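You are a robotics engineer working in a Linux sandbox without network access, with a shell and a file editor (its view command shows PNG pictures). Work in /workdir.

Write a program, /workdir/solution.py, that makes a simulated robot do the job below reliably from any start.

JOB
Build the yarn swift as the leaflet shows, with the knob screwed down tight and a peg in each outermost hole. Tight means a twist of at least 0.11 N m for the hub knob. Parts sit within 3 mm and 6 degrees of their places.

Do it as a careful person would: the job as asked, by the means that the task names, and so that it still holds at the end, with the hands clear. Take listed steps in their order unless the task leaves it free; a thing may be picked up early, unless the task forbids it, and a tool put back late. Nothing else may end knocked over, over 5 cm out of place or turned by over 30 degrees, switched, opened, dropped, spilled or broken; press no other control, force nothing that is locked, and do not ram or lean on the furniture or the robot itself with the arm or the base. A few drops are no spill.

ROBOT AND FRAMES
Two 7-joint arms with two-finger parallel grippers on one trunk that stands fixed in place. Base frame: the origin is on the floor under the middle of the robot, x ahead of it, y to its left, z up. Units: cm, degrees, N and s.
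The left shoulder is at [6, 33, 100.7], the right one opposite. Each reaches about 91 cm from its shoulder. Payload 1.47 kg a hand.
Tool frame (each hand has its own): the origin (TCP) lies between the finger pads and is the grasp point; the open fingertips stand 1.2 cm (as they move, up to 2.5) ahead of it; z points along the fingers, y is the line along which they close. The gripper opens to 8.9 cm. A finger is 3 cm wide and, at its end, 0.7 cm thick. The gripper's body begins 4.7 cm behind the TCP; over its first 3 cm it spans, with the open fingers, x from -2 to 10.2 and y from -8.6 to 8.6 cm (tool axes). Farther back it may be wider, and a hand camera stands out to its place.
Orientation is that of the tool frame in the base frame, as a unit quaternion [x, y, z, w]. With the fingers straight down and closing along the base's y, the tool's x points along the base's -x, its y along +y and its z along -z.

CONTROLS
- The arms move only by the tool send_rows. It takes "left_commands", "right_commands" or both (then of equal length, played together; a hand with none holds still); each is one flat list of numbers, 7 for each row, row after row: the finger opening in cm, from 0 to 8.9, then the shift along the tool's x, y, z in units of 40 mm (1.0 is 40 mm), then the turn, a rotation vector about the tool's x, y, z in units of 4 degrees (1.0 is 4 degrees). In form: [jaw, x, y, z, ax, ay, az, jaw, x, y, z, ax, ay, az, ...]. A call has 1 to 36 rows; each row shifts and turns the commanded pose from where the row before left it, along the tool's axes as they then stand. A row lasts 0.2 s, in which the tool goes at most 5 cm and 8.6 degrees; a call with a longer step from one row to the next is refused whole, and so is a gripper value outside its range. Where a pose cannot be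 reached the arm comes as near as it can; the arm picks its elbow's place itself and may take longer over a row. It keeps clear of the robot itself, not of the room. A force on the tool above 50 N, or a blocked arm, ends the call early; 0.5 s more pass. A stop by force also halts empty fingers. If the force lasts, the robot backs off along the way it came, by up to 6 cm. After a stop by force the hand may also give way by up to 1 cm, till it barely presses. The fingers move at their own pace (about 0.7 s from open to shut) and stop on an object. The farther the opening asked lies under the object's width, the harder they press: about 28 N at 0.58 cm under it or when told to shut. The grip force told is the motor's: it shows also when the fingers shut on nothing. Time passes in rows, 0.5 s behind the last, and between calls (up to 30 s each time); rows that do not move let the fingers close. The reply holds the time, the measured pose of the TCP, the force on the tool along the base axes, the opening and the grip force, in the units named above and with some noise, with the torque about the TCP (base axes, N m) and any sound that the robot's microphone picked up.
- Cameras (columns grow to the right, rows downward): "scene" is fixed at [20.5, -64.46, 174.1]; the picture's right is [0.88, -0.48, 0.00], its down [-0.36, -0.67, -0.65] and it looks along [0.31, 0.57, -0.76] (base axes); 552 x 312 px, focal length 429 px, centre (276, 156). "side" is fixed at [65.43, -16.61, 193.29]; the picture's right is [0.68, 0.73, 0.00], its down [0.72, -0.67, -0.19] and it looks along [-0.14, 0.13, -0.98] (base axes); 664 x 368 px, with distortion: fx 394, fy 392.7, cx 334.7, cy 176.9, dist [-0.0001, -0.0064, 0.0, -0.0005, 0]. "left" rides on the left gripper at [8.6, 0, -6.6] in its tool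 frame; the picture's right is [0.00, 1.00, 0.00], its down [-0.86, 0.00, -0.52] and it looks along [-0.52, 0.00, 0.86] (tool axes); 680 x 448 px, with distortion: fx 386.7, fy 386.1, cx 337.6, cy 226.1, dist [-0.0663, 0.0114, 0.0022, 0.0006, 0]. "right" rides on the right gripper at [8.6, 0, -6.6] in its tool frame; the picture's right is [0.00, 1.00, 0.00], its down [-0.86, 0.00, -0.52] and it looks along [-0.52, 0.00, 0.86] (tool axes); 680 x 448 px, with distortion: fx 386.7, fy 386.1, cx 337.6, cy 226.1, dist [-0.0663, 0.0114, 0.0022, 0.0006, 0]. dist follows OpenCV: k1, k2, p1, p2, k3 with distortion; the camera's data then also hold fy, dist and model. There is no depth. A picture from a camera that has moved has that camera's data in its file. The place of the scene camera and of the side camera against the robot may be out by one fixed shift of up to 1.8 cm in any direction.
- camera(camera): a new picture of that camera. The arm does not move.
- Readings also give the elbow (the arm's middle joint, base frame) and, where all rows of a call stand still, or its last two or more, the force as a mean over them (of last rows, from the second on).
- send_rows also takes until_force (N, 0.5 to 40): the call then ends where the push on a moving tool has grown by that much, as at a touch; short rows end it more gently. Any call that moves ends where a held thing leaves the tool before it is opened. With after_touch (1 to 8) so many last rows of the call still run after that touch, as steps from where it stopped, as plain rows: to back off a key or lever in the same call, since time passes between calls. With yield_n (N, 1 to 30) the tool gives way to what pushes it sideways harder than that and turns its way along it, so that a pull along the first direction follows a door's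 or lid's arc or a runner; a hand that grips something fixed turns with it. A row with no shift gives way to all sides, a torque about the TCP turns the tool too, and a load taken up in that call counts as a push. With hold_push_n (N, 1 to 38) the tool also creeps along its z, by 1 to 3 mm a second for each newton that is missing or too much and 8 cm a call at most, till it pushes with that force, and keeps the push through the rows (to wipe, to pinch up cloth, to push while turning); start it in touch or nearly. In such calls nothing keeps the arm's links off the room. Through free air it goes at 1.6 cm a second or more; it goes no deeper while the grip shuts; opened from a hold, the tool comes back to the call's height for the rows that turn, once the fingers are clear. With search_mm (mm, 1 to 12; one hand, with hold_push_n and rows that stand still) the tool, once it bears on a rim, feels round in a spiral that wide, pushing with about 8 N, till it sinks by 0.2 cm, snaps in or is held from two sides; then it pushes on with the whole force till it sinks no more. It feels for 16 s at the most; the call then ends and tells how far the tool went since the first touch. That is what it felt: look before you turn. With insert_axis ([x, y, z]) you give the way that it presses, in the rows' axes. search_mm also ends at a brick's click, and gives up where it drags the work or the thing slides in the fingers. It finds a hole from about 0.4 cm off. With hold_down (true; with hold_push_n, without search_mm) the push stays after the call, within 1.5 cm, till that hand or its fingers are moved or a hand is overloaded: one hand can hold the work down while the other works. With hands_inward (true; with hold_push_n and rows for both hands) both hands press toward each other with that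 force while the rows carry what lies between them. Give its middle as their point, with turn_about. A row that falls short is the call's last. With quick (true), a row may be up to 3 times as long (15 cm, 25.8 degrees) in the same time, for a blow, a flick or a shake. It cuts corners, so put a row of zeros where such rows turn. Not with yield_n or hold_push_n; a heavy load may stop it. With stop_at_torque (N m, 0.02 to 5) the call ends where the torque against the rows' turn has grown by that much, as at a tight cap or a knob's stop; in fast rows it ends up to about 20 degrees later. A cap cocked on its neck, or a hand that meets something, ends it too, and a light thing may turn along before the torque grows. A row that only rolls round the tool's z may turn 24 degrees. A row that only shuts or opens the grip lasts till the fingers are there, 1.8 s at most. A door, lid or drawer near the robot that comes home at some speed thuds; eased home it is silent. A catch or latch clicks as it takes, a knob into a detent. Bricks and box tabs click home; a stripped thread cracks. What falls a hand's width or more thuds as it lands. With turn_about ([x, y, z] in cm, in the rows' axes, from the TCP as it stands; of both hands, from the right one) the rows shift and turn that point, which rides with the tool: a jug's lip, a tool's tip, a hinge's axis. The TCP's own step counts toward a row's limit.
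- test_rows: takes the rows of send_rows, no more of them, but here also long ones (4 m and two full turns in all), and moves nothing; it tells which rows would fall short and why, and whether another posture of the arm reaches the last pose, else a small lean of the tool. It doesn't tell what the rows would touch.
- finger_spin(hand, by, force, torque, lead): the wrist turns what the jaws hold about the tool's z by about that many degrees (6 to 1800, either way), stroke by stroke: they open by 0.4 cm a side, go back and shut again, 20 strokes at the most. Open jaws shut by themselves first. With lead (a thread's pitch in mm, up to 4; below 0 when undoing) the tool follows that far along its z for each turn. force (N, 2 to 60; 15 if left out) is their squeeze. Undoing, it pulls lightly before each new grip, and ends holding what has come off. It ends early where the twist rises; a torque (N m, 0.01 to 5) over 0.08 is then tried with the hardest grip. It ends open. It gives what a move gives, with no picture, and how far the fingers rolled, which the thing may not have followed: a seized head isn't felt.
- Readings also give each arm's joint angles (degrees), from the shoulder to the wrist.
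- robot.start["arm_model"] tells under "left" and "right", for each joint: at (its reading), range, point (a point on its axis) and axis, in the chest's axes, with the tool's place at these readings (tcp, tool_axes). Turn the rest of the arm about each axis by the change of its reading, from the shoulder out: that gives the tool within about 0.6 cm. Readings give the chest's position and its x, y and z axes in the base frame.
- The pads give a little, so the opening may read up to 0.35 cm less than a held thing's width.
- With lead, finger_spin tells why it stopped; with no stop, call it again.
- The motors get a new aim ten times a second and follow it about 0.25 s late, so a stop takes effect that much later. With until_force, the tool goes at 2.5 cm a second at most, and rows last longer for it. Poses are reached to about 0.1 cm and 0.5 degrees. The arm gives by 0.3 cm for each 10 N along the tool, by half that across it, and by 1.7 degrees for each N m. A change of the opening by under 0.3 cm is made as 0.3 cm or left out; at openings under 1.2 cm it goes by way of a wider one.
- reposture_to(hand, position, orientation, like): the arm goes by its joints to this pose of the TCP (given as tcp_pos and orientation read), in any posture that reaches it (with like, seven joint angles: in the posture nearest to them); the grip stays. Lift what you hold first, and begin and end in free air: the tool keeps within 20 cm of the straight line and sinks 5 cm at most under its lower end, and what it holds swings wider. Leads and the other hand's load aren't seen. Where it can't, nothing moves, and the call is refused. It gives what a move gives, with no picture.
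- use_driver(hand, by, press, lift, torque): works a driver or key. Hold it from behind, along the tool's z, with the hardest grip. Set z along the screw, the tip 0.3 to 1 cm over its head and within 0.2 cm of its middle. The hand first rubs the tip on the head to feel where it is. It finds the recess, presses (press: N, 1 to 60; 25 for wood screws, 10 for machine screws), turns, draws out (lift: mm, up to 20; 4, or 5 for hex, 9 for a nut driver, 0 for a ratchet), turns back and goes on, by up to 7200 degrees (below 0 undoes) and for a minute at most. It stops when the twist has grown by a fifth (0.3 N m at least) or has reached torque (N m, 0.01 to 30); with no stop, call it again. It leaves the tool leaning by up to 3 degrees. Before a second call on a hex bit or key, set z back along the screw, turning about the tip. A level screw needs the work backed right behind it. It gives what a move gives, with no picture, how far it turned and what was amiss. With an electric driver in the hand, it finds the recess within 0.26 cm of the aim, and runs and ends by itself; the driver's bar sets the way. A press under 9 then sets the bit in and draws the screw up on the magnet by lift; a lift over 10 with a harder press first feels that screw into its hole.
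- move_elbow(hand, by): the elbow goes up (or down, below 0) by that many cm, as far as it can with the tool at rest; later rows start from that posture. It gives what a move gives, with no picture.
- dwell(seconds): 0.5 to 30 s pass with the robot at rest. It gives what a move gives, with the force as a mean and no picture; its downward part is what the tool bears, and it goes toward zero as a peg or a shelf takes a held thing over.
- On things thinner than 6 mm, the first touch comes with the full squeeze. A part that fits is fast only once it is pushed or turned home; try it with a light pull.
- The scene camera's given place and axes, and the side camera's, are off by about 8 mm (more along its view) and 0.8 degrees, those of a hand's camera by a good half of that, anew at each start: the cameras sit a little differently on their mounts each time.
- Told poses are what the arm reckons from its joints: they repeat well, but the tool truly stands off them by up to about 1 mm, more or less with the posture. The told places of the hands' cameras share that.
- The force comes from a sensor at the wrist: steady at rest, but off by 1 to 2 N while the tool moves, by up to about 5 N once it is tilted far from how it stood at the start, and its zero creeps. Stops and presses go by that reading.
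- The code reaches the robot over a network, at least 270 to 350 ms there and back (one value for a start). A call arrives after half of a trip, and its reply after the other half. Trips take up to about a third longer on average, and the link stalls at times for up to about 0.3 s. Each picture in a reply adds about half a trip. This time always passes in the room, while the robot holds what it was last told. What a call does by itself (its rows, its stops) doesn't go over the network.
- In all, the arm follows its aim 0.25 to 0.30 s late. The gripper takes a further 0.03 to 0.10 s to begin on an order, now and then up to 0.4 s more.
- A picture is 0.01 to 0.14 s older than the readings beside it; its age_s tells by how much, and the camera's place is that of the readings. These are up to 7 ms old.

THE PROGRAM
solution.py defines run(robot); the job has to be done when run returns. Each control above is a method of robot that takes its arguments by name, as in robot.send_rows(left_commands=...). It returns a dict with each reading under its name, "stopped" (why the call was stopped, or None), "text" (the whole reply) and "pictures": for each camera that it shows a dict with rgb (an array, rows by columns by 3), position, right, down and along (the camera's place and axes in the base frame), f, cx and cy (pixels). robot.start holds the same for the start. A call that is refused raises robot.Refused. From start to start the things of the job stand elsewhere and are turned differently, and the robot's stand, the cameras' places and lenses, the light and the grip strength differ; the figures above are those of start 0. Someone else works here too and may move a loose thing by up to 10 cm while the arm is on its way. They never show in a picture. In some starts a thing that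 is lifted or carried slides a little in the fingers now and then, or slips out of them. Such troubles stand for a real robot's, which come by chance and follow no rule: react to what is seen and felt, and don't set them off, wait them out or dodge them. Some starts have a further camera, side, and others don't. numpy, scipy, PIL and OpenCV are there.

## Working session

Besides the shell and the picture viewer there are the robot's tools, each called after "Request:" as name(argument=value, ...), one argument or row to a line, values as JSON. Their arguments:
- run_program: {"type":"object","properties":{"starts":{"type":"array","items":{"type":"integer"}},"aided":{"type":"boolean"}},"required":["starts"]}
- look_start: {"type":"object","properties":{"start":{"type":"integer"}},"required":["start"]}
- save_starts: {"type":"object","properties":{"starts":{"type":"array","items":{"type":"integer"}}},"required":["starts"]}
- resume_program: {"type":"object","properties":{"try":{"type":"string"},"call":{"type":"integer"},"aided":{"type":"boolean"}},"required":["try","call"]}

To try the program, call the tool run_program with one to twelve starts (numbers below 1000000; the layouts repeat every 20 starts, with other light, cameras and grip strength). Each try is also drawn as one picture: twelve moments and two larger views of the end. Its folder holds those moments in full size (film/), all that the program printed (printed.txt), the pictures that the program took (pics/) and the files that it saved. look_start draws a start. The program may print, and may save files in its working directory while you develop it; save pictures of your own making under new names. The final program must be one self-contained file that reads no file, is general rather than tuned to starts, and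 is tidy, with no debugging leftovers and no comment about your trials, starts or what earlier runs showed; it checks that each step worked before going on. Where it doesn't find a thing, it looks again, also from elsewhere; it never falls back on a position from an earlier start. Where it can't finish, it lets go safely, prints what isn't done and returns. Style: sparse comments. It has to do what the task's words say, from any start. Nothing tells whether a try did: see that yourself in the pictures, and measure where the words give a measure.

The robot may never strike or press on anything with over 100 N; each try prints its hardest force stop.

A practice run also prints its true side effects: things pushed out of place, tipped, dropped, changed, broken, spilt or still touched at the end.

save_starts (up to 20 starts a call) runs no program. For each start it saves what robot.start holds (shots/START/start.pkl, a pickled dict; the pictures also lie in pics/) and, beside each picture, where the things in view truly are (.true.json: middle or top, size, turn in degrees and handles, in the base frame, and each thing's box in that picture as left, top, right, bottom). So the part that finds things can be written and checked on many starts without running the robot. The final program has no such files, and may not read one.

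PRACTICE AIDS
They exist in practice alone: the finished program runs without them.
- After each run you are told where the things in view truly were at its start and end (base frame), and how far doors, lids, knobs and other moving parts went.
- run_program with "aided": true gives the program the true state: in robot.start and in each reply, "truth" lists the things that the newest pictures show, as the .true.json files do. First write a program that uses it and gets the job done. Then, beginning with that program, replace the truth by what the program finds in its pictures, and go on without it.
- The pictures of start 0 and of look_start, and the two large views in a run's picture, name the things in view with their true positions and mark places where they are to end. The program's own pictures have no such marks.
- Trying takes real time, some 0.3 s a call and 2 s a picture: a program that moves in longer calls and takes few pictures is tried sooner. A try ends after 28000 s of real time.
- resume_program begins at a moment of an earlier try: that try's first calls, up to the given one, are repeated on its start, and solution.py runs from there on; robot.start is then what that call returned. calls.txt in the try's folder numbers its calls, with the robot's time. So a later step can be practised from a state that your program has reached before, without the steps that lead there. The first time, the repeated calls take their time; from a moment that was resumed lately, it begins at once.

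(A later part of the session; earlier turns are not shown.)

Request:
run_program(
  starts=[0,1,2,5,7,13],
  aided=true,
)

```text
start 0: the program ran to its end; ended at 819 s after 326 calls; force stops 0; side effects: none; picture: runs/044_start0/film.png
truly, at the start (base frame, cm): swift foot middle [57.8, 19.4, 79.5], turned -76.0 degrees; hub spacer middle [63.2, -34.9, 76.4], turned -149.0 degrees; slip washer middle [47.0, -27.0, 76.3], turned 90.0 degrees; swift arm middle [57.0, 31.0, 76.2], turned -180.0 degrees; swift arm middle [57.0, 39.0, 76.2], turned -180.0 degrees; skein peg middle [56.5, -19.0, 80.1], turned 90.0 degrees; skein peg middle [64.5, -19.0, 80.1], turned 90.0 degrees; skein peg middle [56.5, -27.0, 80.1], turned 90.0 degrees; skein peg middle [64.5, -27.0, 80.1], turned 90.0 degrees; hub knob middle [42.0, -19.0, 76.5], turned 88.0 degrees; swift project board middle [56.5, 6.0, 75.4], turned -90.0 degrees
truly, at the end (base frame, cm): swift foot middle [48.0, 1.9, 79.5], turned -104.0 degrees; hub spacer middle [48.1, 2.0, 79.0], turned -119.0 degrees; slip washer middle [48.0, 1.9, 80.3], turned 51.0 degrees; swift arm middle [48.1, 1.9, 81.4], turned 20.0 degrees; swift arm middle [48.1, 1.9, 81.4], turned -71.0 degrees; skein peg middle [33.4, -3.3, 85.5], turned -11.0 degrees; skein peg middle [62.7, 7.1, 85.5], turned 22.0 degrees; skein peg middle [53.0, -12.8, 85.5], turned 68.0 degrees; skein peg middle [43.1, 16.6, 85.5], turned 77.0 degrees; hub knob middle [48.0, 1.9, 83.7], turned 75.0 degrees
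The yarn swift is built.
calls 326 clock 819 real 948

start 1: the program ran to its end; ended at 2519 s after 1209 calls; force stops 0; side effects: swift peg4 on the floor; picture: runs/044_start1/film.png
truly, at the start (base frame, cm): swift foot middle [40.1, 9.8, 79.5], turned -134.0 degrees; hub spacer middle [43.8, -20.9, 76.4], turned 132.0 degrees; slip washer middle [35.9, -13.0, 76.3], turned 90.0 degrees; swift arm middle [43.7, 42.0, 76.2], turned -1.0 degrees; swift arm middle [45.8, 53.0, 76.2], turned -180.0 degrees; skein peg middle [45.3, -5.0, 80.1], turned 90.0 degrees; skein peg middle [53.3, -5.0, 80.1], turned 90.0 degrees; skein peg middle [45.4, -13.0, 80.1], turned 90.0 degrees; skein peg middle [53.4, -13.0, 80.1], turned 90.0 degrees; hub knob middle [49.4, 30.9, 76.5], turned -163.0 degrees; swift project board middle [45.3, 20.0, 75.4], turned -90.0 degrees
truly, at the end (base frame, cm): swift foot middle [35.8, 14.0, 79.5], turned -124.0 degrees; hub spacer middle [35.8, 14.0, 79.0], turned 172.0 degrees; slip washer middle [35.8, 14.0, 80.3], turned 154.0 degrees; swift arm middle [35.9, 14.1, 81.4], turned -9.0 degrees; swift arm middle [35.9, 14.1, 81.4], turned -97.0 degrees; skein peg middle [51.2, 11.7, 85.5], turned 114.0 degrees; skein peg middle [37.9, 29.5, 85.5], turned 139.0 degrees; skein peg middle [20.6, 16.4, 85.5], turned 171.0 degrees; skein peg middle [56.5, -52.0, 1.0], turned -71.0 degrees; hub knob middle [35.8, 14.0, 83.7], turned 172.0 degrees
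Not done: put in peg 4
calls 1209 clock 2519 real 2284

start 2: the program ran to its end; ended at 791 s after 356 calls; force stops 0; side effects: none; picture: runs/044_start2/film.png
truly, at the start (base frame, cm): swift foot middle [34.2, 3.3, 79.5], turned -32.0 degrees; hub spacer middle [54.2, 2.7, 76.4], turned -136.0 degrees; slip washer middle [35.8, -30.3, 76.3], turned 90.0 degrees; swift arm middle [46.2, 17.8, 76.2], turned 175.0 degrees; swift arm middle [45.4, 35.8, 76.2], turned -180.0 degrees; skein peg middle [45.2, -22.2, 80.1], turned 90.0 degrees; skein peg middle [53.2, -22.1, 80.1], turned 90.0 degrees; skein peg middle [45.3, -30.2, 80.1], turned 90.0 degrees; skein peg middle [53.3, -30.1, 80.1], turned 90.0 degrees; hub knob middle [36.2, -15.6, 76.5], turned -53.0 degrees; swift project board middle [45.1, 2.8, 75.4], turned -90.0 degrees; yarn swift leaflet middle [81.0, -2.5, 87.3], turned -88.0 degrees
truly, at the end (base frame, cm): swift foot middle [38.2, 4.0, 79.5], turned -42.0 degrees; hub spacer middle [38.3, 4.0, 79.0], turned -131.0 degrees; slip washer middle [38.3, 4.0, 80.3], turned 59.0 degrees; swift arm middle [38.3, 4.0, 81.4], turned 156.0 degrees; swift arm middle [38.3, 4.0, 81.4], turned 68.0 degrees; skein peg middle [52.5, -2.3, 85.5], turned 137.0 degrees; skein peg middle [44.2, 18.4, 85.5], turned 52.0 degrees; skein peg middle [24.1, 10.3, 85.5], turned -178.0 degrees; skein peg middle [47.3, -25.0, 76.3], turned 89.0 degrees; hub knob middle [38.2, 4.0, 83.7], turned -32.0 degrees; swift project board middle [45.1, 2.8, 75.4], turned -90.0 degrees
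Not done: put in peg 4
calls 356 clock 791 real 861

start 5: the program ran to its end; ended at 1046 s after 456 calls; force stops 0; side effects: none; picture: runs/044_start5/film.png
truly, at the start (base frame, cm): swift foot middle [29.6, 10.3, 79.5], turned 95.0 degrees; hub spacer middle [31.4, -7.9, 76.4], turned -174.0 degrees; slip washer middle [31.9, -30.4, 76.3], turned 90.0 degrees; swift arm middle [38.7, 26.2, 76.2], turned 13.0 degrees; swift arm middle [41.7, 35.6, 76.2], turned -180.0 degrees; skein peg middle [41.3, -22.4, 80.1], turned 90.0 degrees; skein peg middle [49.3, -22.4, 80.1], turned 90.0 degrees; skein peg middle [41.4, -30.4, 80.1], turned 90.0 degrees; skein peg middle [49.4, -30.4, 80.1], turned 90.0 degrees; hub knob middle [46.6, -37.0, 76.5], turned -55.0 degrees; swift project board middle [41.3, 2.6, 75.4], turned -90.0 degrees; yarn swift leaflet middle [76.2, -5.3, 87.3], turned -82.0 degrees
truly, at the end (base frame, cm): swift foot middle [34.1, 11.4, 79.5], turned 89.0 degrees; hub spacer middle [34.1, 11.4, 79.0], turned -135.0 degrees; slip washer middle [34.2, 11.4, 80.3], turned 159.0 degrees; swift arm middle [34.2, 11.4, 81.4], turned 71.0 degrees; swift arm middle [34.2, 11.4, 81.4], turned 160.0 degrees; skein peg middle [39.2, 26.1, 85.5], turned -148.0 degrees; skein peg middle [48.8, 6.3, 85.5], turned 127.0 degrees; skein peg middle [19.6, 16.6, 85.5], turned -159.0 degrees; skein peg middle [29.2, -3.2, 85.5], turned 118.0 degrees; hub knob middle [34.1, 11.4, 83.7], turned 15.0 degrees
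The yarn swift is built.
calls 455 clock 1046 real 1125

start 7: the program ran to its end; ended at 1260 s after 559 calls; force stops 0; side effects: none; picture: runs/044_start7/film.png
truly, at the start (base frame, cm): swift foot middle [58.0, -0.6, 79.5], turned -9.0 degrees; hub spacer middle [38.1, 20.5, 76.4], turned 167.0 degrees; slip washer middle [41.7, -19.5, 76.3], turned 91.0 degrees; swift arm middle [49.2, 30.4, 76.2], turned -14.0 degrees; swift arm middle [50.8, 46.6, 76.2], turned -179.0 degrees; skein peg middle [51.1, -11.4, 80.1], turned 91.0 degrees; skein peg middle [59.1, -11.3, 80.1], turned 91.0 degrees; skein peg middle [51.2, -19.4, 80.1], turned 91.0 degrees; skein peg middle [59.2, -19.3, 80.1], turned 91.0 degrees; hub knob middle [54.2, -23.8, 76.5], turned 149.0 degrees; swift project board middle [50.8, 13.6, 75.4], turned -89.0 degrees; yarn swift leaflet middle [83.9, 24.6, 87.3], turned -83.0 degrees
truly, at the end (base frame, cm): swift foot middle [43.5, 8.6, 79.5], turned 3.0 degrees; hub spacer middle [43.5, 8.6, 79.0], turned 170.0 degrees; slip washer middle [43.4, 8.6, 80.3], turned 39.0 degrees; swift arm middle [43.4, 8.5, 81.4], turned 163.0 degrees; swift arm middle [43.4, 8.5, 81.4], turned 74.0 degrees; skein peg middle [28.6, 13.2, 85.5], turned -31.0 degrees; skein peg middle [47.7, 23.4, 85.5], turned -109.0 degrees; skein peg middle [39.0, -6.3, 85.5], turned 35.0 degrees; skein peg middle [58.2, 3.9, 85.5], turned 69.0 degrees; hub knob middle [43.5, 8.6, 83.7], turned 139.0 degrees
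The yarn swift is built.
calls 559 clock 1260 real 1315

start 13: the program ran to its end; ended at 1353 s after 613 calls; force stops 0; side effects: none; picture: runs/044_start13/film.png
truly, at the start (base frame, cm): swift foot middle [43.9, -3.1, 79.5], turned 61.0 degrees; hub spacer middle [65.4, -18.1, 76.4], turned 25.0 degrees; slip washer middle [42.0, -32.8, 76.3], turned 90.0 degrees; swift arm middle [49.3, 18.7, 76.2], turned 173.0 degrees; swift arm middle [51.6, 33.2, 76.2], turned -180.0 degrees; skein peg middle [51.5, -24.8, 80.1], turned 90.0 degrees; skein peg middle [59.5, -24.7, 80.1], turned 90.0 degrees; skein peg middle [51.5, -32.8, 80.1], turned 90.0 degrees; skein peg middle [59.5, -32.7, 80.1], turned 90.0 degrees; hub knob middle [36.4, 9.0, 76.5], turned 163.0 degrees; swift project board middle [51.3, 0.2, 75.4], turned -90.0 degrees
truly, at the end (base frame, cm): swift foot middle [43.8, -3.1, 79.5], turned 53.0 degrees; hub spacer middle [43.9, -3.1, 79.0], turned 39.0 degrees; slip washer middle [43.9, -3.1, 80.3], turned 40.0 degrees; swift arm middle [43.9, -3.1, 81.4], turned 94.0 degrees; swift arm middle [43.9, -3.1, 81.4], turned 5.0 degrees; skein peg middle [45.0, -18.6, 85.5], turned 56.0 degrees; skein peg middle [59.3, -1.7, 85.5], turned -31.0 degrees; skein peg middle [28.4, -4.5, 85.5], turned -32.0 degrees; skein peg middle [42.7, 12.3, 85.5], turned -125.0 degrees; hub knob middle [43.8, -3.1, 83.7], turned 38.0 degrees
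The yarn swift is built.
calls 613 clock 1353 real 1378
```

```bash
cd /workdir && cp old/final_v5.py solution.py
for s in 0 1 2 5 7 13; do echo "== $s"; awk '/^=== step 9/{on=1} on' runs/044_start$s/log.txt | grep -E "EXP|!!!|SWING" | cut -c1-90 | sed 's/Trying to put in peg 4: //; s/EXP //; s/!!! /!/; s/the fingers met something on the way to the peg/MET/; s/  */ /g' | uniq -c | sed -E 's/^ +1 //; s/^ +//' | tr '\n' ';'; echo; done; grep -h '!!!' runs/044_start*/log.txt | grep -v -E 'peg 4|ODD|calls|built|Not done' | cut -c1-120 | head
```

```text
== 0
SWING -60;!The yarn swift is built.;!calls 326 clock 819 real 948;
== 1
SWING 75;lay drop [ 5.7 -2.2 -0.1] right;!laid;call hand_over;lay tight [ 7. 1.3 -2.6] right;!laid;call shove;!MET;call hand_over;lay across [ 5.4 -5.8 0.7] left;!SOUND ['heard: thud'];!laid;12 !the peg has not been found;!Not done: put in peg 4;!calls 1209 clock 2519 real 2284;
== 2
SWING 45;lay tight [ 2.8 1. -1.3] right;!laid;!ODD STOP stopped in row 2 (right hand): the arm was blocked (arm near the robot's body;!the right hand fell short of its pose (out of reach);!ODD STOP stopped in row 2 (right hand): the arm was blocked (arm near the robot's body;!ODD STOP stopped in row 1 (right hand): the arm was blocked (arm near the robot's body;!the right hand fell short of its pose (out of reach);!ODD STOP stopped in row 1 (right hand): the arm was blocked (arm near the robot's body;!the right hand fell short of its pose (out of reach);!ODD STOP stopped in row 2 (right hand): the arm was blocked (arm near the robot's body;!the right hand fell short of its pose (out of reach);!ODD STOP stopped in row 2 (right hand): the arm was blocked (arm near the robot's body;!the right hand fell short of its pose (out of reach);!ODD STOP stopped in row 2 (right hand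): the arm was blocked (arm near the robot's body;!the right hand fell short of its pose (out of reach);!ODD STOP stopped in row 1 (right hand): the arm was blocked (arm near the robot's body;!the right hand fell short of its pose (out of reach);!ODD STOP stopped in row 2 (right hand): the arm was blocked (arm near the robot's body;!the right hand fell short of its pose (out of reach);!ODD STOP stopped in row 1 (right hand): the arm was blocked (arm near the robot's body;!the right hand fell short of its pose (out of reach);!ODD STOP stopped in row 1 (right hand): the arm was blocked (arm near the robot's body;!the right hand fell short of its pose (out of reach);!ODD STOP stopped in row 1 (right hand): the arm was blocked (arm near the robot's body;!the right hand fell short of its pose (out of reach);!ODD STOP stopped in row 1 (right hand): the arm was blocked (arm near the robot's body;!the right hand fell short of its pose (out of reach);!ODD STOP stopped in row 2 (right hand): the arm was blocked (arm near the robot's body;!the right hand fell short of its pose (out of reach);2 !ODD STOP stopped in row 1 (right hand): the arm was blocked (arm near the robot's body;!the right hand fell short of its pose (out of reach);!ODD STOP stopped in row 2 (right hand): the arm was blocked (arm near the robot's body;!ODD STOP stopped in row 1 (right hand): the arm was blocked (arm near the robot's body;!the right hand fell short of its pose (out of reach);2 !ODD STOP stopped in row 1 (right hand): the arm was blocked (arm near the robot's body;!Trying to withdraw: the right hand fell short of its pose (out of reach);!ODD STOP stopped in row 2 (right hand): the arm was blocked (arm near the robot's body;!Trying to withdraw: the right hand fell short of its pose (out of reach);2 !ODD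 STOP stopped in row 1 (right hand): the arm was blocked (arm near the robot's body;!Trying to withdraw: the right hand fell short of its pose (out of reach);!Not done: put in peg 4;!calls 356 clock 791 real 861;
== 5
SWING 60;lay tight [ 7. -1.3 1.2] right;!the right hand fell short of its pose (out of reach);call rack_peg;lay drop [ 5.2 -4.9 -10.4] right;!laid;call hand_over;lay drop [ -2.5 4.8 -85.3] left;!laid;!The yarn swift is built.;!calls 455 clock 1046 real 1125;
== 7
SWING -90;lay drop [ 3.6 4.7 -81.7] right;!laid;lay tight [ 4.7 -1.3 3.1] right;!laid;call shove;!MET;call lay_clear;call hand_over;lay tight [ 4.9 -1. 3.6] left;!laid;call shove;!MET;call lay_clear;call hand_over;!The yarn swift is built.;!calls 559 clock 1260 real 1315;
== 13
SWING -60;lay tight [ 5.5 -1. 0.2] right;!laid;call shove;!MET;call lay_clear;call hand_over;no lay drop left;call tumble;!tumbled;call hand_over;lay drop [ 4.3 5.8 -27. ] right;!laid;SWING -15;call hand_over;lay tight [ 3.1 -1.3 3.3] left;!laid;call shove;!MET;call hand_over;!The yarn swift is built.;!calls 613 clock 1353 real 1378;
!!! SOUND ['heard: thud']
!!! Trying to withdraw: the right hand fell short of its pose (out of reach)
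!!! Trying to withdraw: the right hand fell short of its pose (out of reach)
!!! Trying to withdraw: the right hand fell short of its pose (out of reach)
!!! Trying to put on the arm with the notch up: the arm with the notch up is not where it was
```

```bash
cd /workdir; ls; ls dev old; cmp solution.py old/final_v5.py && echo same; wc -l dev/see.py dev/act.py
```

```text
dev
old
pics
runs
shots
solution.py
start0
v
dev:
act.py
base.py
ed.py
fp.py
joints.py
lg.sh
mk.py
off.py
offf.py
pegs.py
prog.py
see.py
sheet.py
shim.py
sum.sh
v1.py
vis0.py
vs.py
x_askew.py
x_jam.py
x_lay.py
x_sweep.py
x_twist.py

old:
act_018.py
act_019pre.py
act_r21.py
act_v1.py
act_v2.py
act_v3.py
act_v4.py
act_v5.py
final_v1.py
final_v4.py
final_v5.py
see_018.py
see_019pre.py
see_r21.py
see_v1.py
see_v2.py
see_v3.py
see_v5.py
same
  386 dev/see.py
 1007 dev/act.py
 1393 total
```

```bash
cd /workdir; sed -n 1,420p dev/act.py
```

```text
# Moving

DOWN = pose(turn=(180, 0, 0))


def fingertips(opening):
    """How far the fingertips stand ahead of the tool's origin."""
    return np.sqrt(5.5 ** 2 - (opening / 2 - 0.9) ** 2) - 3.0


def over(x, y, z, heading, pitch=0):
    """Tool pointing down with its camera toward the heading; pitch swings the fingers that way."""
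    return upright(x, y, z, heading) @ DOWN @ pose(turn=(0, pitch, 0))


def room_for_hand(T, width, opening, points):
    """Least distance of the fingers and the gripper's body, coming down to the pose T, from these tops."""
    x, y, z = apply(inv(T), points).T
    y, tip = abs(y), fingertips(width)

    def distance(x_mid, x_half, y_low, y_high, z_low):
        d = np.stack([abs(x - x_mid) - x_half, np.maximum(y_low - y, y - y_high), (z - z_low) * 2])
        return (norm(np.maximum(d, 0), axis=0) + np.minimum(d.max(axis=0), 0)).min()

    return min(distance(0, 1.6, width / 2, opening / 2 + 1.6, tip), distance(0, 2, width / 2, opening / 2 + 4.2, -1.8),
               distance(4.1, 6.1, -9, 8.6, -4.7))


class Hand:
    def __init__(self, robot, side):
        self.robot, self.side, self.sign = robot, side, 1 if side == 'left' else -1
        self.shoulder = np.add(robot.start['chest position'], robot.start['arm_model'][side]['point'][0])
        self.state = robot.start
        self.jaw = 8.9
        told = inv(self.reading()) @ camera_of(robot.start['pictures'][side])
        self.lens_place = CAMERA @ pose((0, 0, (told[2, 3] - CAMERA[2, 3]) / CAMERA[2, 2]))
        self.mount = np.eye(4)
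        self.sag, self.lean = np.zeros(3), np.eye(3)
        self.part = self.held = self.source = None
        self.parked = False

    def read(self, name):
        return self.state[f'{self.side}_{name}']

    def reading(self):
        return pose(self.read('tcp_pos'), Rotation.from_quat(self.read('orientation')).as_matrix())

    def pose(self):
        T = self.reading()
        return pose(T[:3, 3] + self.sag, self.lean @ T[:3, :3])

    def look(self):
        """Takes a picture. Its camera data tell the tool's pose better than the plain readings do."""
        view = View(self.robot.camera(camera=self.side)['pictures'][self.side], self.lens_place, self.mount)
        T = self.reading()
        self.sag, self.lean = view.tool[:3, 3] - T[:3, 3], view.tool[:3, :3] @ T[:3, :3].T
        return view

    def roll(self, T):
        """About the angle of the last wrist joint at this pose."""
        return wrap(bearing(T[:, 1]) + 90 - bearing(T[:3, 3] - self.shoulder))

    def spare(self, T):
        """Reach to spare at this pose, outward and inward; below zero it is out of reach."""
        out = T[:3, 3] - self.shoulder
        flange = out - 24.7 * T[:3, 2]
        across = flange - (flange @ T[:3, 2]) * T[:3, 2]
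        return min(63 - norm(flange - 7.6 * across / norm(across)), norm(out[:2]) - 24)

    def rows(self, start, end, roll, pace):
        turn = start[:3, :3].T @ end[:3, :3]
        axis = np.cross((0, 0, 1), turn[:, 2])
        swing = axis / (norm(axis) + 1e-9) * tilt_of(turn)
        twist = heading_of(pose(turn=-swing)[:3, :3] @ turn)
        sweep = wrap(bearing(end[:3, 3] - self.shoulder) - bearing(start[:3, 3] - self.shoulder))
        twist += 360 * round((roll - self.roll(end) - sweep - twist) / 360)
        shift = end[:3, 3] - start[:3, 3]
        n = int(max(norm(shift) / pace, np.hypot(norm(swing), twist) / 8)) + 1
        way = [pose(start[:3, 3] + s * shift) @ pose(turn=start[:3, :3]) @ pose(turn=s * swing) @ pose(turn=(0, 0, s * twist))
               for s in np.linspace(0, 1, n + 1)]
        steps = [inv(a) @ b for a, b in zip(way, way[1:])]
        return [[self.jaw, *step[:3, 3] / 4, *rotvec(step) / 4] for step in steps]

    def send(self, rows, **stops):
        """Plays the rows; tells whether they were cut short."""
        self.parked = False
        for i in range(0, len(rows), 36):
            flat = [float(v) for row in rows[i:i + 36] for v in row]
            self.state = self.robot.send_rows(**{self.side + '_commands': flat}, **stops)
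            if self.state['stopped']:
                return True
        return False

    def as_read(self, T):
        return pose(T[:3, 3] - self.sag, self.lean.T @ T[:3, :3])

    def move(self, *targets, pace=4.0, rest=1, **stops):
        way = [self.reading()] + [self.as_read(T) for T in targets]
        roll, rows = self.sign * self.read('joint angles')[6], []
        for start, end in zip(way, way[1:]):
            rows += self.rows(start, end, roll, pace) + [[self.jaw] + [0] * 6] * rest
            roll = self.roll(end)
        stopped = self.send(rows, **stops)
        self.check_load()
        miss = inv(way[-1]) @ self.reading()
        if stopped or norm(miss[:3, 3]) > 1 or norm(rotvec(miss)) > 4:
            raise Trouble(f"the {self.side} hand fell short of its pose ({self.state['stopped'] or 'out of reach'})")

    def rise(self, by, pace=2.0):
        start = self.reading()
        self.send(self.rows(start, raised(start, by), self.roll(start), pace) + [[self.jaw] + [0] * 6])
        self.check_load()

    def press(self, depth, force, pace):
        """Goes straight down till it is pushed back; returns the part of the way that is left."""
        start = self.reading()
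        self.send(self.rows(start, raised(start, -depth), self.roll(start), pace), until_force=force)
        self.check_load()
        return depth - (start[2, 3] - self.reading()[2, 3])

    def feel_way_down(self, force):
        """Circles on the rim that the held part bears on till it sinks; returns how far it went down."""
        start = self.reading()[2, 3]
        self.send([[self.jaw] + [0] * 6] * 6, hold_push_n=force, search_mm=2)
        self.check_load()
        return start - self.reading()[2, 3]

    def fingers(self, opening):
        self.jaw = opening
        self.send([[opening] + [0] * 6])
        return self.read('opening')

    def let_go(self, opening):
        self.part = self.held = None
        self.fingers(opening)

    def check_load(self):
        if self.part and self.read('opening') < self.part.width / 2:
            name, self.part, self.held = self.part.name, None, None
            raise Trouble(f'the {name} slipped out of the fingers')

    def wound_up(self):
        """Row by row the elbow drifts round, till the joints that roll the links come near their stops."""
        return max(abs(angle) for angle in self.read('joint angles')[:6:2]) > 120

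    def reposture(self, T):
        """Goes to the pose T by the joints, in the posture nearest to the plain one with the elbow up."""
        self.parked = False
        like = [-self.sign * bearing(T[:3, 3] - self.shoulder), 0, 0, 100, 0, 80, self.sign * self.roll(T)]
        self.state = self.robot.reposture_to(hand=self.side, position=T[:3, 3].tolist(), like=[float(a) for a in like],
                                             orientation=Rotation.from_matrix(T[:3, :3]).as_quat().tolist())


# The job

BOARD_HALF = np.array([19, 44])
POST_TOP = 8.3
SEATS = {SPACER: 2.6, WASHER: 4.8, LOWER: 5.2, UPPER: 5.2, KNOB: 7.15}
RESTS = {WASHER: (0, 0.8), PEG: (0.1,)}
ARM_GRIP_OFFSET = 3.6
PEG_RADIUS = 15.5
PIN_LENGTH = 1.5
COLLAR = 2.6
TWISTS = (0.16, 0.16, 0.16, 0.16, 0.14, 0.125)
TIGHT, LAST_TWIST = 0.11, 0.2
HEADINGS = np.arange(0, 360, 5.0)
HIGH = 32
TRIES = 7
Grip = namedtuple('Grip', 'merit tool pose')


class Job:
    def __init__(self, robot):
        self.robot = robot
        self.hands = [Hand(robot, 'left'), Hand(robot, 'right')]
        self.board = upright(48, 7, 75)
        self.mat_seen = np.zeros(GRID.shape[:2], bool)
        self.loose = {part: [] for part in (FOOT, SPACER, WASHER, LOWER, UPPER, KNOB, PEG)}
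        self.built = set()
        self.hub = self.rack = None
        self.cross = 0
        self.pegged = set()
        self.tight = False
        self.troubles = 0

    @property
    def floor(self):
        return self.board[2, 3]

    def other(self, hand):
        return self.hands[1 - self.hands.index(hand)]

    def holds(self, part):
        return any(hand.part is part for hand in self.hands)

    # What stands where

    def on_board(self, points):
        """How far inside the board's edge the points lie."""
        return (BOARD_HALF - abs(np.asarray(points)[..., :2] - self.board[:2, 3])).min(axis=-1)

    def within_bounds(self, points):
        return (self.on_board(points) > -12) & (points[:, 0] < self.board[0, 3] + BOARD_HALF[0] + 4)

    def seat(self, part, heading=0):
        return upright(*self.hub[:2, 3], self.hub[2, 3] + SEATS[part], heading)

    def peg_seat(self, heading):
        return self.seat(UPPER, heading) @ pose((PEG_RADIUS, 0, UPPER.height - PIN_LENGTH))

    def free_spokes(self):
        return [k for k in range(0, 4, 1 if UPPER in self.built else 2) if k not in self.pegged]

    def assembly(self, turn=0):
        cross = self.cross + turn
        things = [(part, self.seat(part, cross + 90 * (part is UPPER))) for part in self.built]
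        things += [(PEG, self.peg_seat(cross + 90 * k)) for k in self.pegged]
        return things + ([(FOOT, self.hub)] if self.hub is not None else [])

    def obstacles(self, but=None, turn=0):
        things = [(part, T) for part, poses in self.loose.items() for T in poses if T is not but] + self.assembly(turn)
        points = [apply(T, part.cloud) for part, T in things]
        points += [apply(T, [(0, 0, POST_TOP)]) for part, T in things if part is FOOT]
        leaflet = [(BOARD_HALF[0] + 1.5 + 0.45 * h, y, h - 1) for h in (2, 6, 9, 14, 20, 26) for y in range(-44, 45, 2)]
        return np.vstack(points + [apply(self.board, leaflet)])

    def clutter(self, view, part, T):
        """Low wooden things, such as racks, that the picture shows on the board round a part."""
        pixels = np.argwhere(ndimage.binary_erosion(view.masks['wood'], iterations=2))[::5, ::-1]
        pixels = pixels[part.gap(inv(T) @ view.camera, view.rays(pixels)) * view.f > 4]
        points = view.on_plane(pixels, self.floor + 0.8)
        local = apply(inv(T), points) - part.middle
        near = (norm(local, axis=1) < 9) & (norm(local[:, :2], axis=1) > 0.9)
        return points[near & (self.on_board(points) > 1)] + (0, 0, 0.8)

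    def bare_spots(self):
        """Places all over the board, and a function that tells how far bare mat was seen round given points."""
        cells = GRID[::15, ::15].reshape(-1, 2)
        room = CELL * ndimage.distance_transform_edt(ndimage.binary_closing(self.mat_seen, iterations=2))
        return cells[self.on_board(cells) > 4], lambda points: sample(room, (points[:, :2] - GRID[0, 0])[:, ::-1] / CELL).min()

    def note_board(self, views):
        for view in views:
            self.mat_seen |= view.plan('mat', self.floor) > 0.5
        cover = ndimage.uniform_filter(self.mat_seen.astype(float), (2 * BOARD_HALF / CELL).astype(int), mode='constant')
        self.board[:2, 3] = GRID[cover > 0.995 * cover.max()].mean(axis=0)

    def find(self, part, count, views):
        """Poses of up to so many loose parts of a kind; those that stand come first."""
        poses = []
        for finder in (View.find, View.find_fallen) if part in (SPACER, KNOB, PEG) else (View.find,):
            fits = [fit for view in views for fit in finder(view, part, self.floor, self.within_bounds)]
            for fit in sorted(fits, key=lambda fit: -fit.support):
                if len(poses) < count and all(apart(fit.pose, T) > 2.5 for T in poses):
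                    poses.append(fit.pose)
            if len(poses) == count:
                break
            for view, T in product(views, poses):
                view.ignore(part, T)
        return sorted(poses, key=lambda T: (not stands(T), apart(T, self.board)))

    def survey(self):
        """Looks the board over from above, and from other places while parts are missing."""
        self.loose.update({part: [] for part in self.built})
        wanted = {part: 4 - len(self.pegged) if part is PEG else 1 for part in self.loose
                  if part not in self.built and (part is not FOOT or self.hub is None)}
        for dx, dy in np.roll([(0, 0), (5, 9), (-6, -9), (6, -5)], -self.troubles, axis=0):
            views = []
            for hand, offsets in zip(self.hands, ((28, 4), (-8, -28))):
                for y in offsets:
                    self.go(hand, self.in_reach(hand, over(*apply(self.board, (dx - 1, dy + y, 36)), 0, 26)))
                    views.append(hand.look())
            self.note_board(views)
            for view, (part, T) in product(views, self.assembly()):
                view.ignore(part, T)
            self.loose.update({part: self.find(part, count, views) for part, count in wanted.items()})
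            wanted = {part: count for part, count in wanted.items() if len(self.loose[part]) < count}
            if not wanted:
                return

    def where(self, part):
        if not self.loose[part]:
            raise Trouble(f'the {part.name} has not been found')
        return self.loose[part][0]

    # Getting about

    def in_reach(self, hand, T):
        toward = np.r_[hand.shoulder[:2] - T[:2, 3], 0]
        while hand.spare(T) < 1 and norm(hand.shoulder[:2] - T[:2, 3]) > 30:
            T = pose(toward / norm(toward)) @ T
        return T

    def rest_pose(self, hand):
        return over(38, 66 * hand.sign, self.floor + HIGH, 20 * hand.sign)

    def park(self, hand):
        if not hand.parked:
            self.unwind(hand, self.rest_pose(hand))
            hand.parked = True

    def hop(self, hand, target):
        """Up, across and down, with the fingers and what they hold clear of all that lies on the way."""
        start, points = hand.pose(), self.obstacles()
        line = np.linspace(start[:2, 3], target[:2, 3], 30)
        off = norm(points[:, None, :2] - line, axis=2).min(axis=1)
        hanging = [(14, -4.7), (hand.jaw / 2 + 5, 2.5)]
        if hand.part:
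            body = apply(hand.held, np.vstack([hand.part.cloud, (0, 0, 0)]))
            hanging.append((norm(body[:, :2], axis=1).max() + 2.5, body[:, 2].max()))
        level = max(points[off < radius, 2].max(initial=self.floor + 1.6) + down + 1.3 for radius, down in hanging)
        up, above = (raised(T, max(0, level - T[2, 3])) for T in (start, target))
        way = [T for T, end in ((up, start), (above, target)) if T[2, 3] > end[2, 3]]
        hand.move(*way, target, pace=3.0 if hand.part else 4.5)

    def unwind(self, hand, target):
        """Goes to a pose high over the board and by the joints, which brings the arm back to its plain posture."""
        hand.rise(max(0.5, self.floor + HIGH - hand.pose()[2, 3]), pace=3)
        if hand.pose()[2, 3] > self.floor + 20:
            with suppress(self.robot.Refused):
                hand.reposture(self.in_reach(hand, raised(target, max(0, self.floor + HIGH - target[2, 3]))))
        self.hop(hand, target)

    def travel(self, hand, target):
        if hand.spare(target) < -2:
            raise Trouble(f'the {hand.side} hand cannot reach so far')
        if hand.pose()[:3, 2] @ target[:3, 2] > 0.6:
            self.hop(hand, target)
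        else:
            self.unwind(hand, target)

    def go(self, hand, target):
        if not self.other(hand).part:
            self.park(self.other(hand))
        if hand.wound_up():
            self.park(hand)
        self.travel(hand, target)

    def withdraw(self):
        """Sets down what is held and brings both hands up and aside."""
        for hand in sorted(self.hands, key=lambda hand: bool(hand.part)):
            if hand.part:
                self.put_back(hand)
            elif not hand.parked:
                hand.fingers(min(hand.read('opening') + 1.2, 8.9))
                hand.rise(4)
            self.park(hand)

    def hand_at_work(self):
        return next((hand for hand in self.hands if not hand.parked), self.hands[self.troubles % 2])

    def facing(self, hand, T, headings=HEADINGS):
        """Of these headings the one nearest to the hand's present one that leaves the wrist room to turn."""
        now = hand.roll(hand.pose())
        rolls = np.array([hand.roll(over(*T[:3, 3], a)) for a in headings])
        return headings[np.argmin(abs(rolls - now) + 3 * np.maximum(abs(rolls) - 90, 0))]

    # Picking up

    @staticmethod
    def opening_for(part):
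        return max(part.width + 1.8, 3.5)

    def grips(self, part, T):
        """The ways of taking a part from above, as poses of the tool and of the part."""
        reach = fingertips(part.width)
        if not stands(T):
            spots = apply(T, [(0, 0, h) for h in ((COLLAR, 1.0, 4.2, 7.8, 9.4) if part is PEG else (part.height / 2,))])
            heading = bearing(T[:, 2]) + 180 * (part is PEG)
            return [(over(x, y, max(z - 0.8, self.floor + 0.15) + reach, heading), T) for x, y, z in spots]
        tips = max(part.grip - 0.8 * (tilt_of(T) > 6), self.floor + 0.12 - T[2, 3])
        grip = pose((-ARM_GRIP_OFFSET * bool(part.half), 0, tips + reach)) @ DOWN
        poses = [T @ upright(0, 0, 0, a) for a in ((0, 180) if part.half else HEADINGS)]
        return [(turned @ grip, turned) for turned in poses]

    def comfort(self, hand, part, tool, points):
        """How much room the open hand has among these points at a pose, less the strain on the arm."""
        room = room_for_hand(tool, part.width, self.opening_for(part), points) if len(points) else 9
        roll, spare = hand.roll(tool), min(hand.spare(tool), hand.spare(raised(tool, 9)))
        strain = 0.008 * max(abs(roll) - 110, 0) + 0.2 * max(abs(roll) - 155, 0) + 0.001 * abs(roll - hand.roll(hand.pose()))
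        return min(room, 1.5) - strain + min(spare, 0) + 0.03 * (min(spare, 14) - 7)

    def best_grip(self, hand, part, clutter=(), turn=0):
        """The most comfortable grip on the next part of a kind; a lying peg is best taken by its collar."""
        T = self.where(part)
        points = np.vstack([self.obstacles(T, turn), *clutter])
        points = points[norm(points[:, :2] - T[:2, 3], axis=1) < 22]

        def merit(tool):
            off_collar = abs((inv(T) @ tool)[2, 3] - COLLAR) if part is PEG and not stands(T) else 0
            return self.comfort(hand, part, tool, points) - 0.15 * off_collar

        return max((Grip(merit(tool), tool, turned) for tool, turned in self.grips(part, T)), key=lambda grip: grip.merit)

    def make_room(self, part):
        """Chooses the hand for the next part, and turns the cross if it is in the way or a peg's hole is out of reach."""
        def option(hand, turn):
            merit = self.best_grip(hand, part, turn=turn).merit
            if part is PEG:
                placer = hand if stands(self.where(PEG)) else self.other(hand)
                merit = min(merit, max(self.hole_margin(placer, self.cross + turn + 90 * k) for k in self.free_spokes()))
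            return merit - (0.8 + 0.002 * abs(turn)) * bool(turn), turn, hand

        options = [option(hand, 0) for hand in self.hands]
        if LOWER in self.built and max(merit for merit, _, _ in options) < 0.5:
            options += [option(hand, turn) for hand, turn in product(self.hands, range(-180, 181, 15)) if self.may_swing(turn)]
        _, turn, hand = max(options, key=lambda option: option[0])
        if turn:
            self.swing(turn)
            self.overview()
        return hand

    def refit(self, view, part, gate):
        """Updates the pose of the next loose part of a kind from a near view."""
        fit = view.fit_loose(part, self.where(part), gate)
        if part in (SPACER, KNOB) and fit.support < 0.7:
            fit = view.fit_any_way(part, apply(fit.pose, part.middle)[:2], self.floor)
        if part is PEG and fit.support < 0.7:
```

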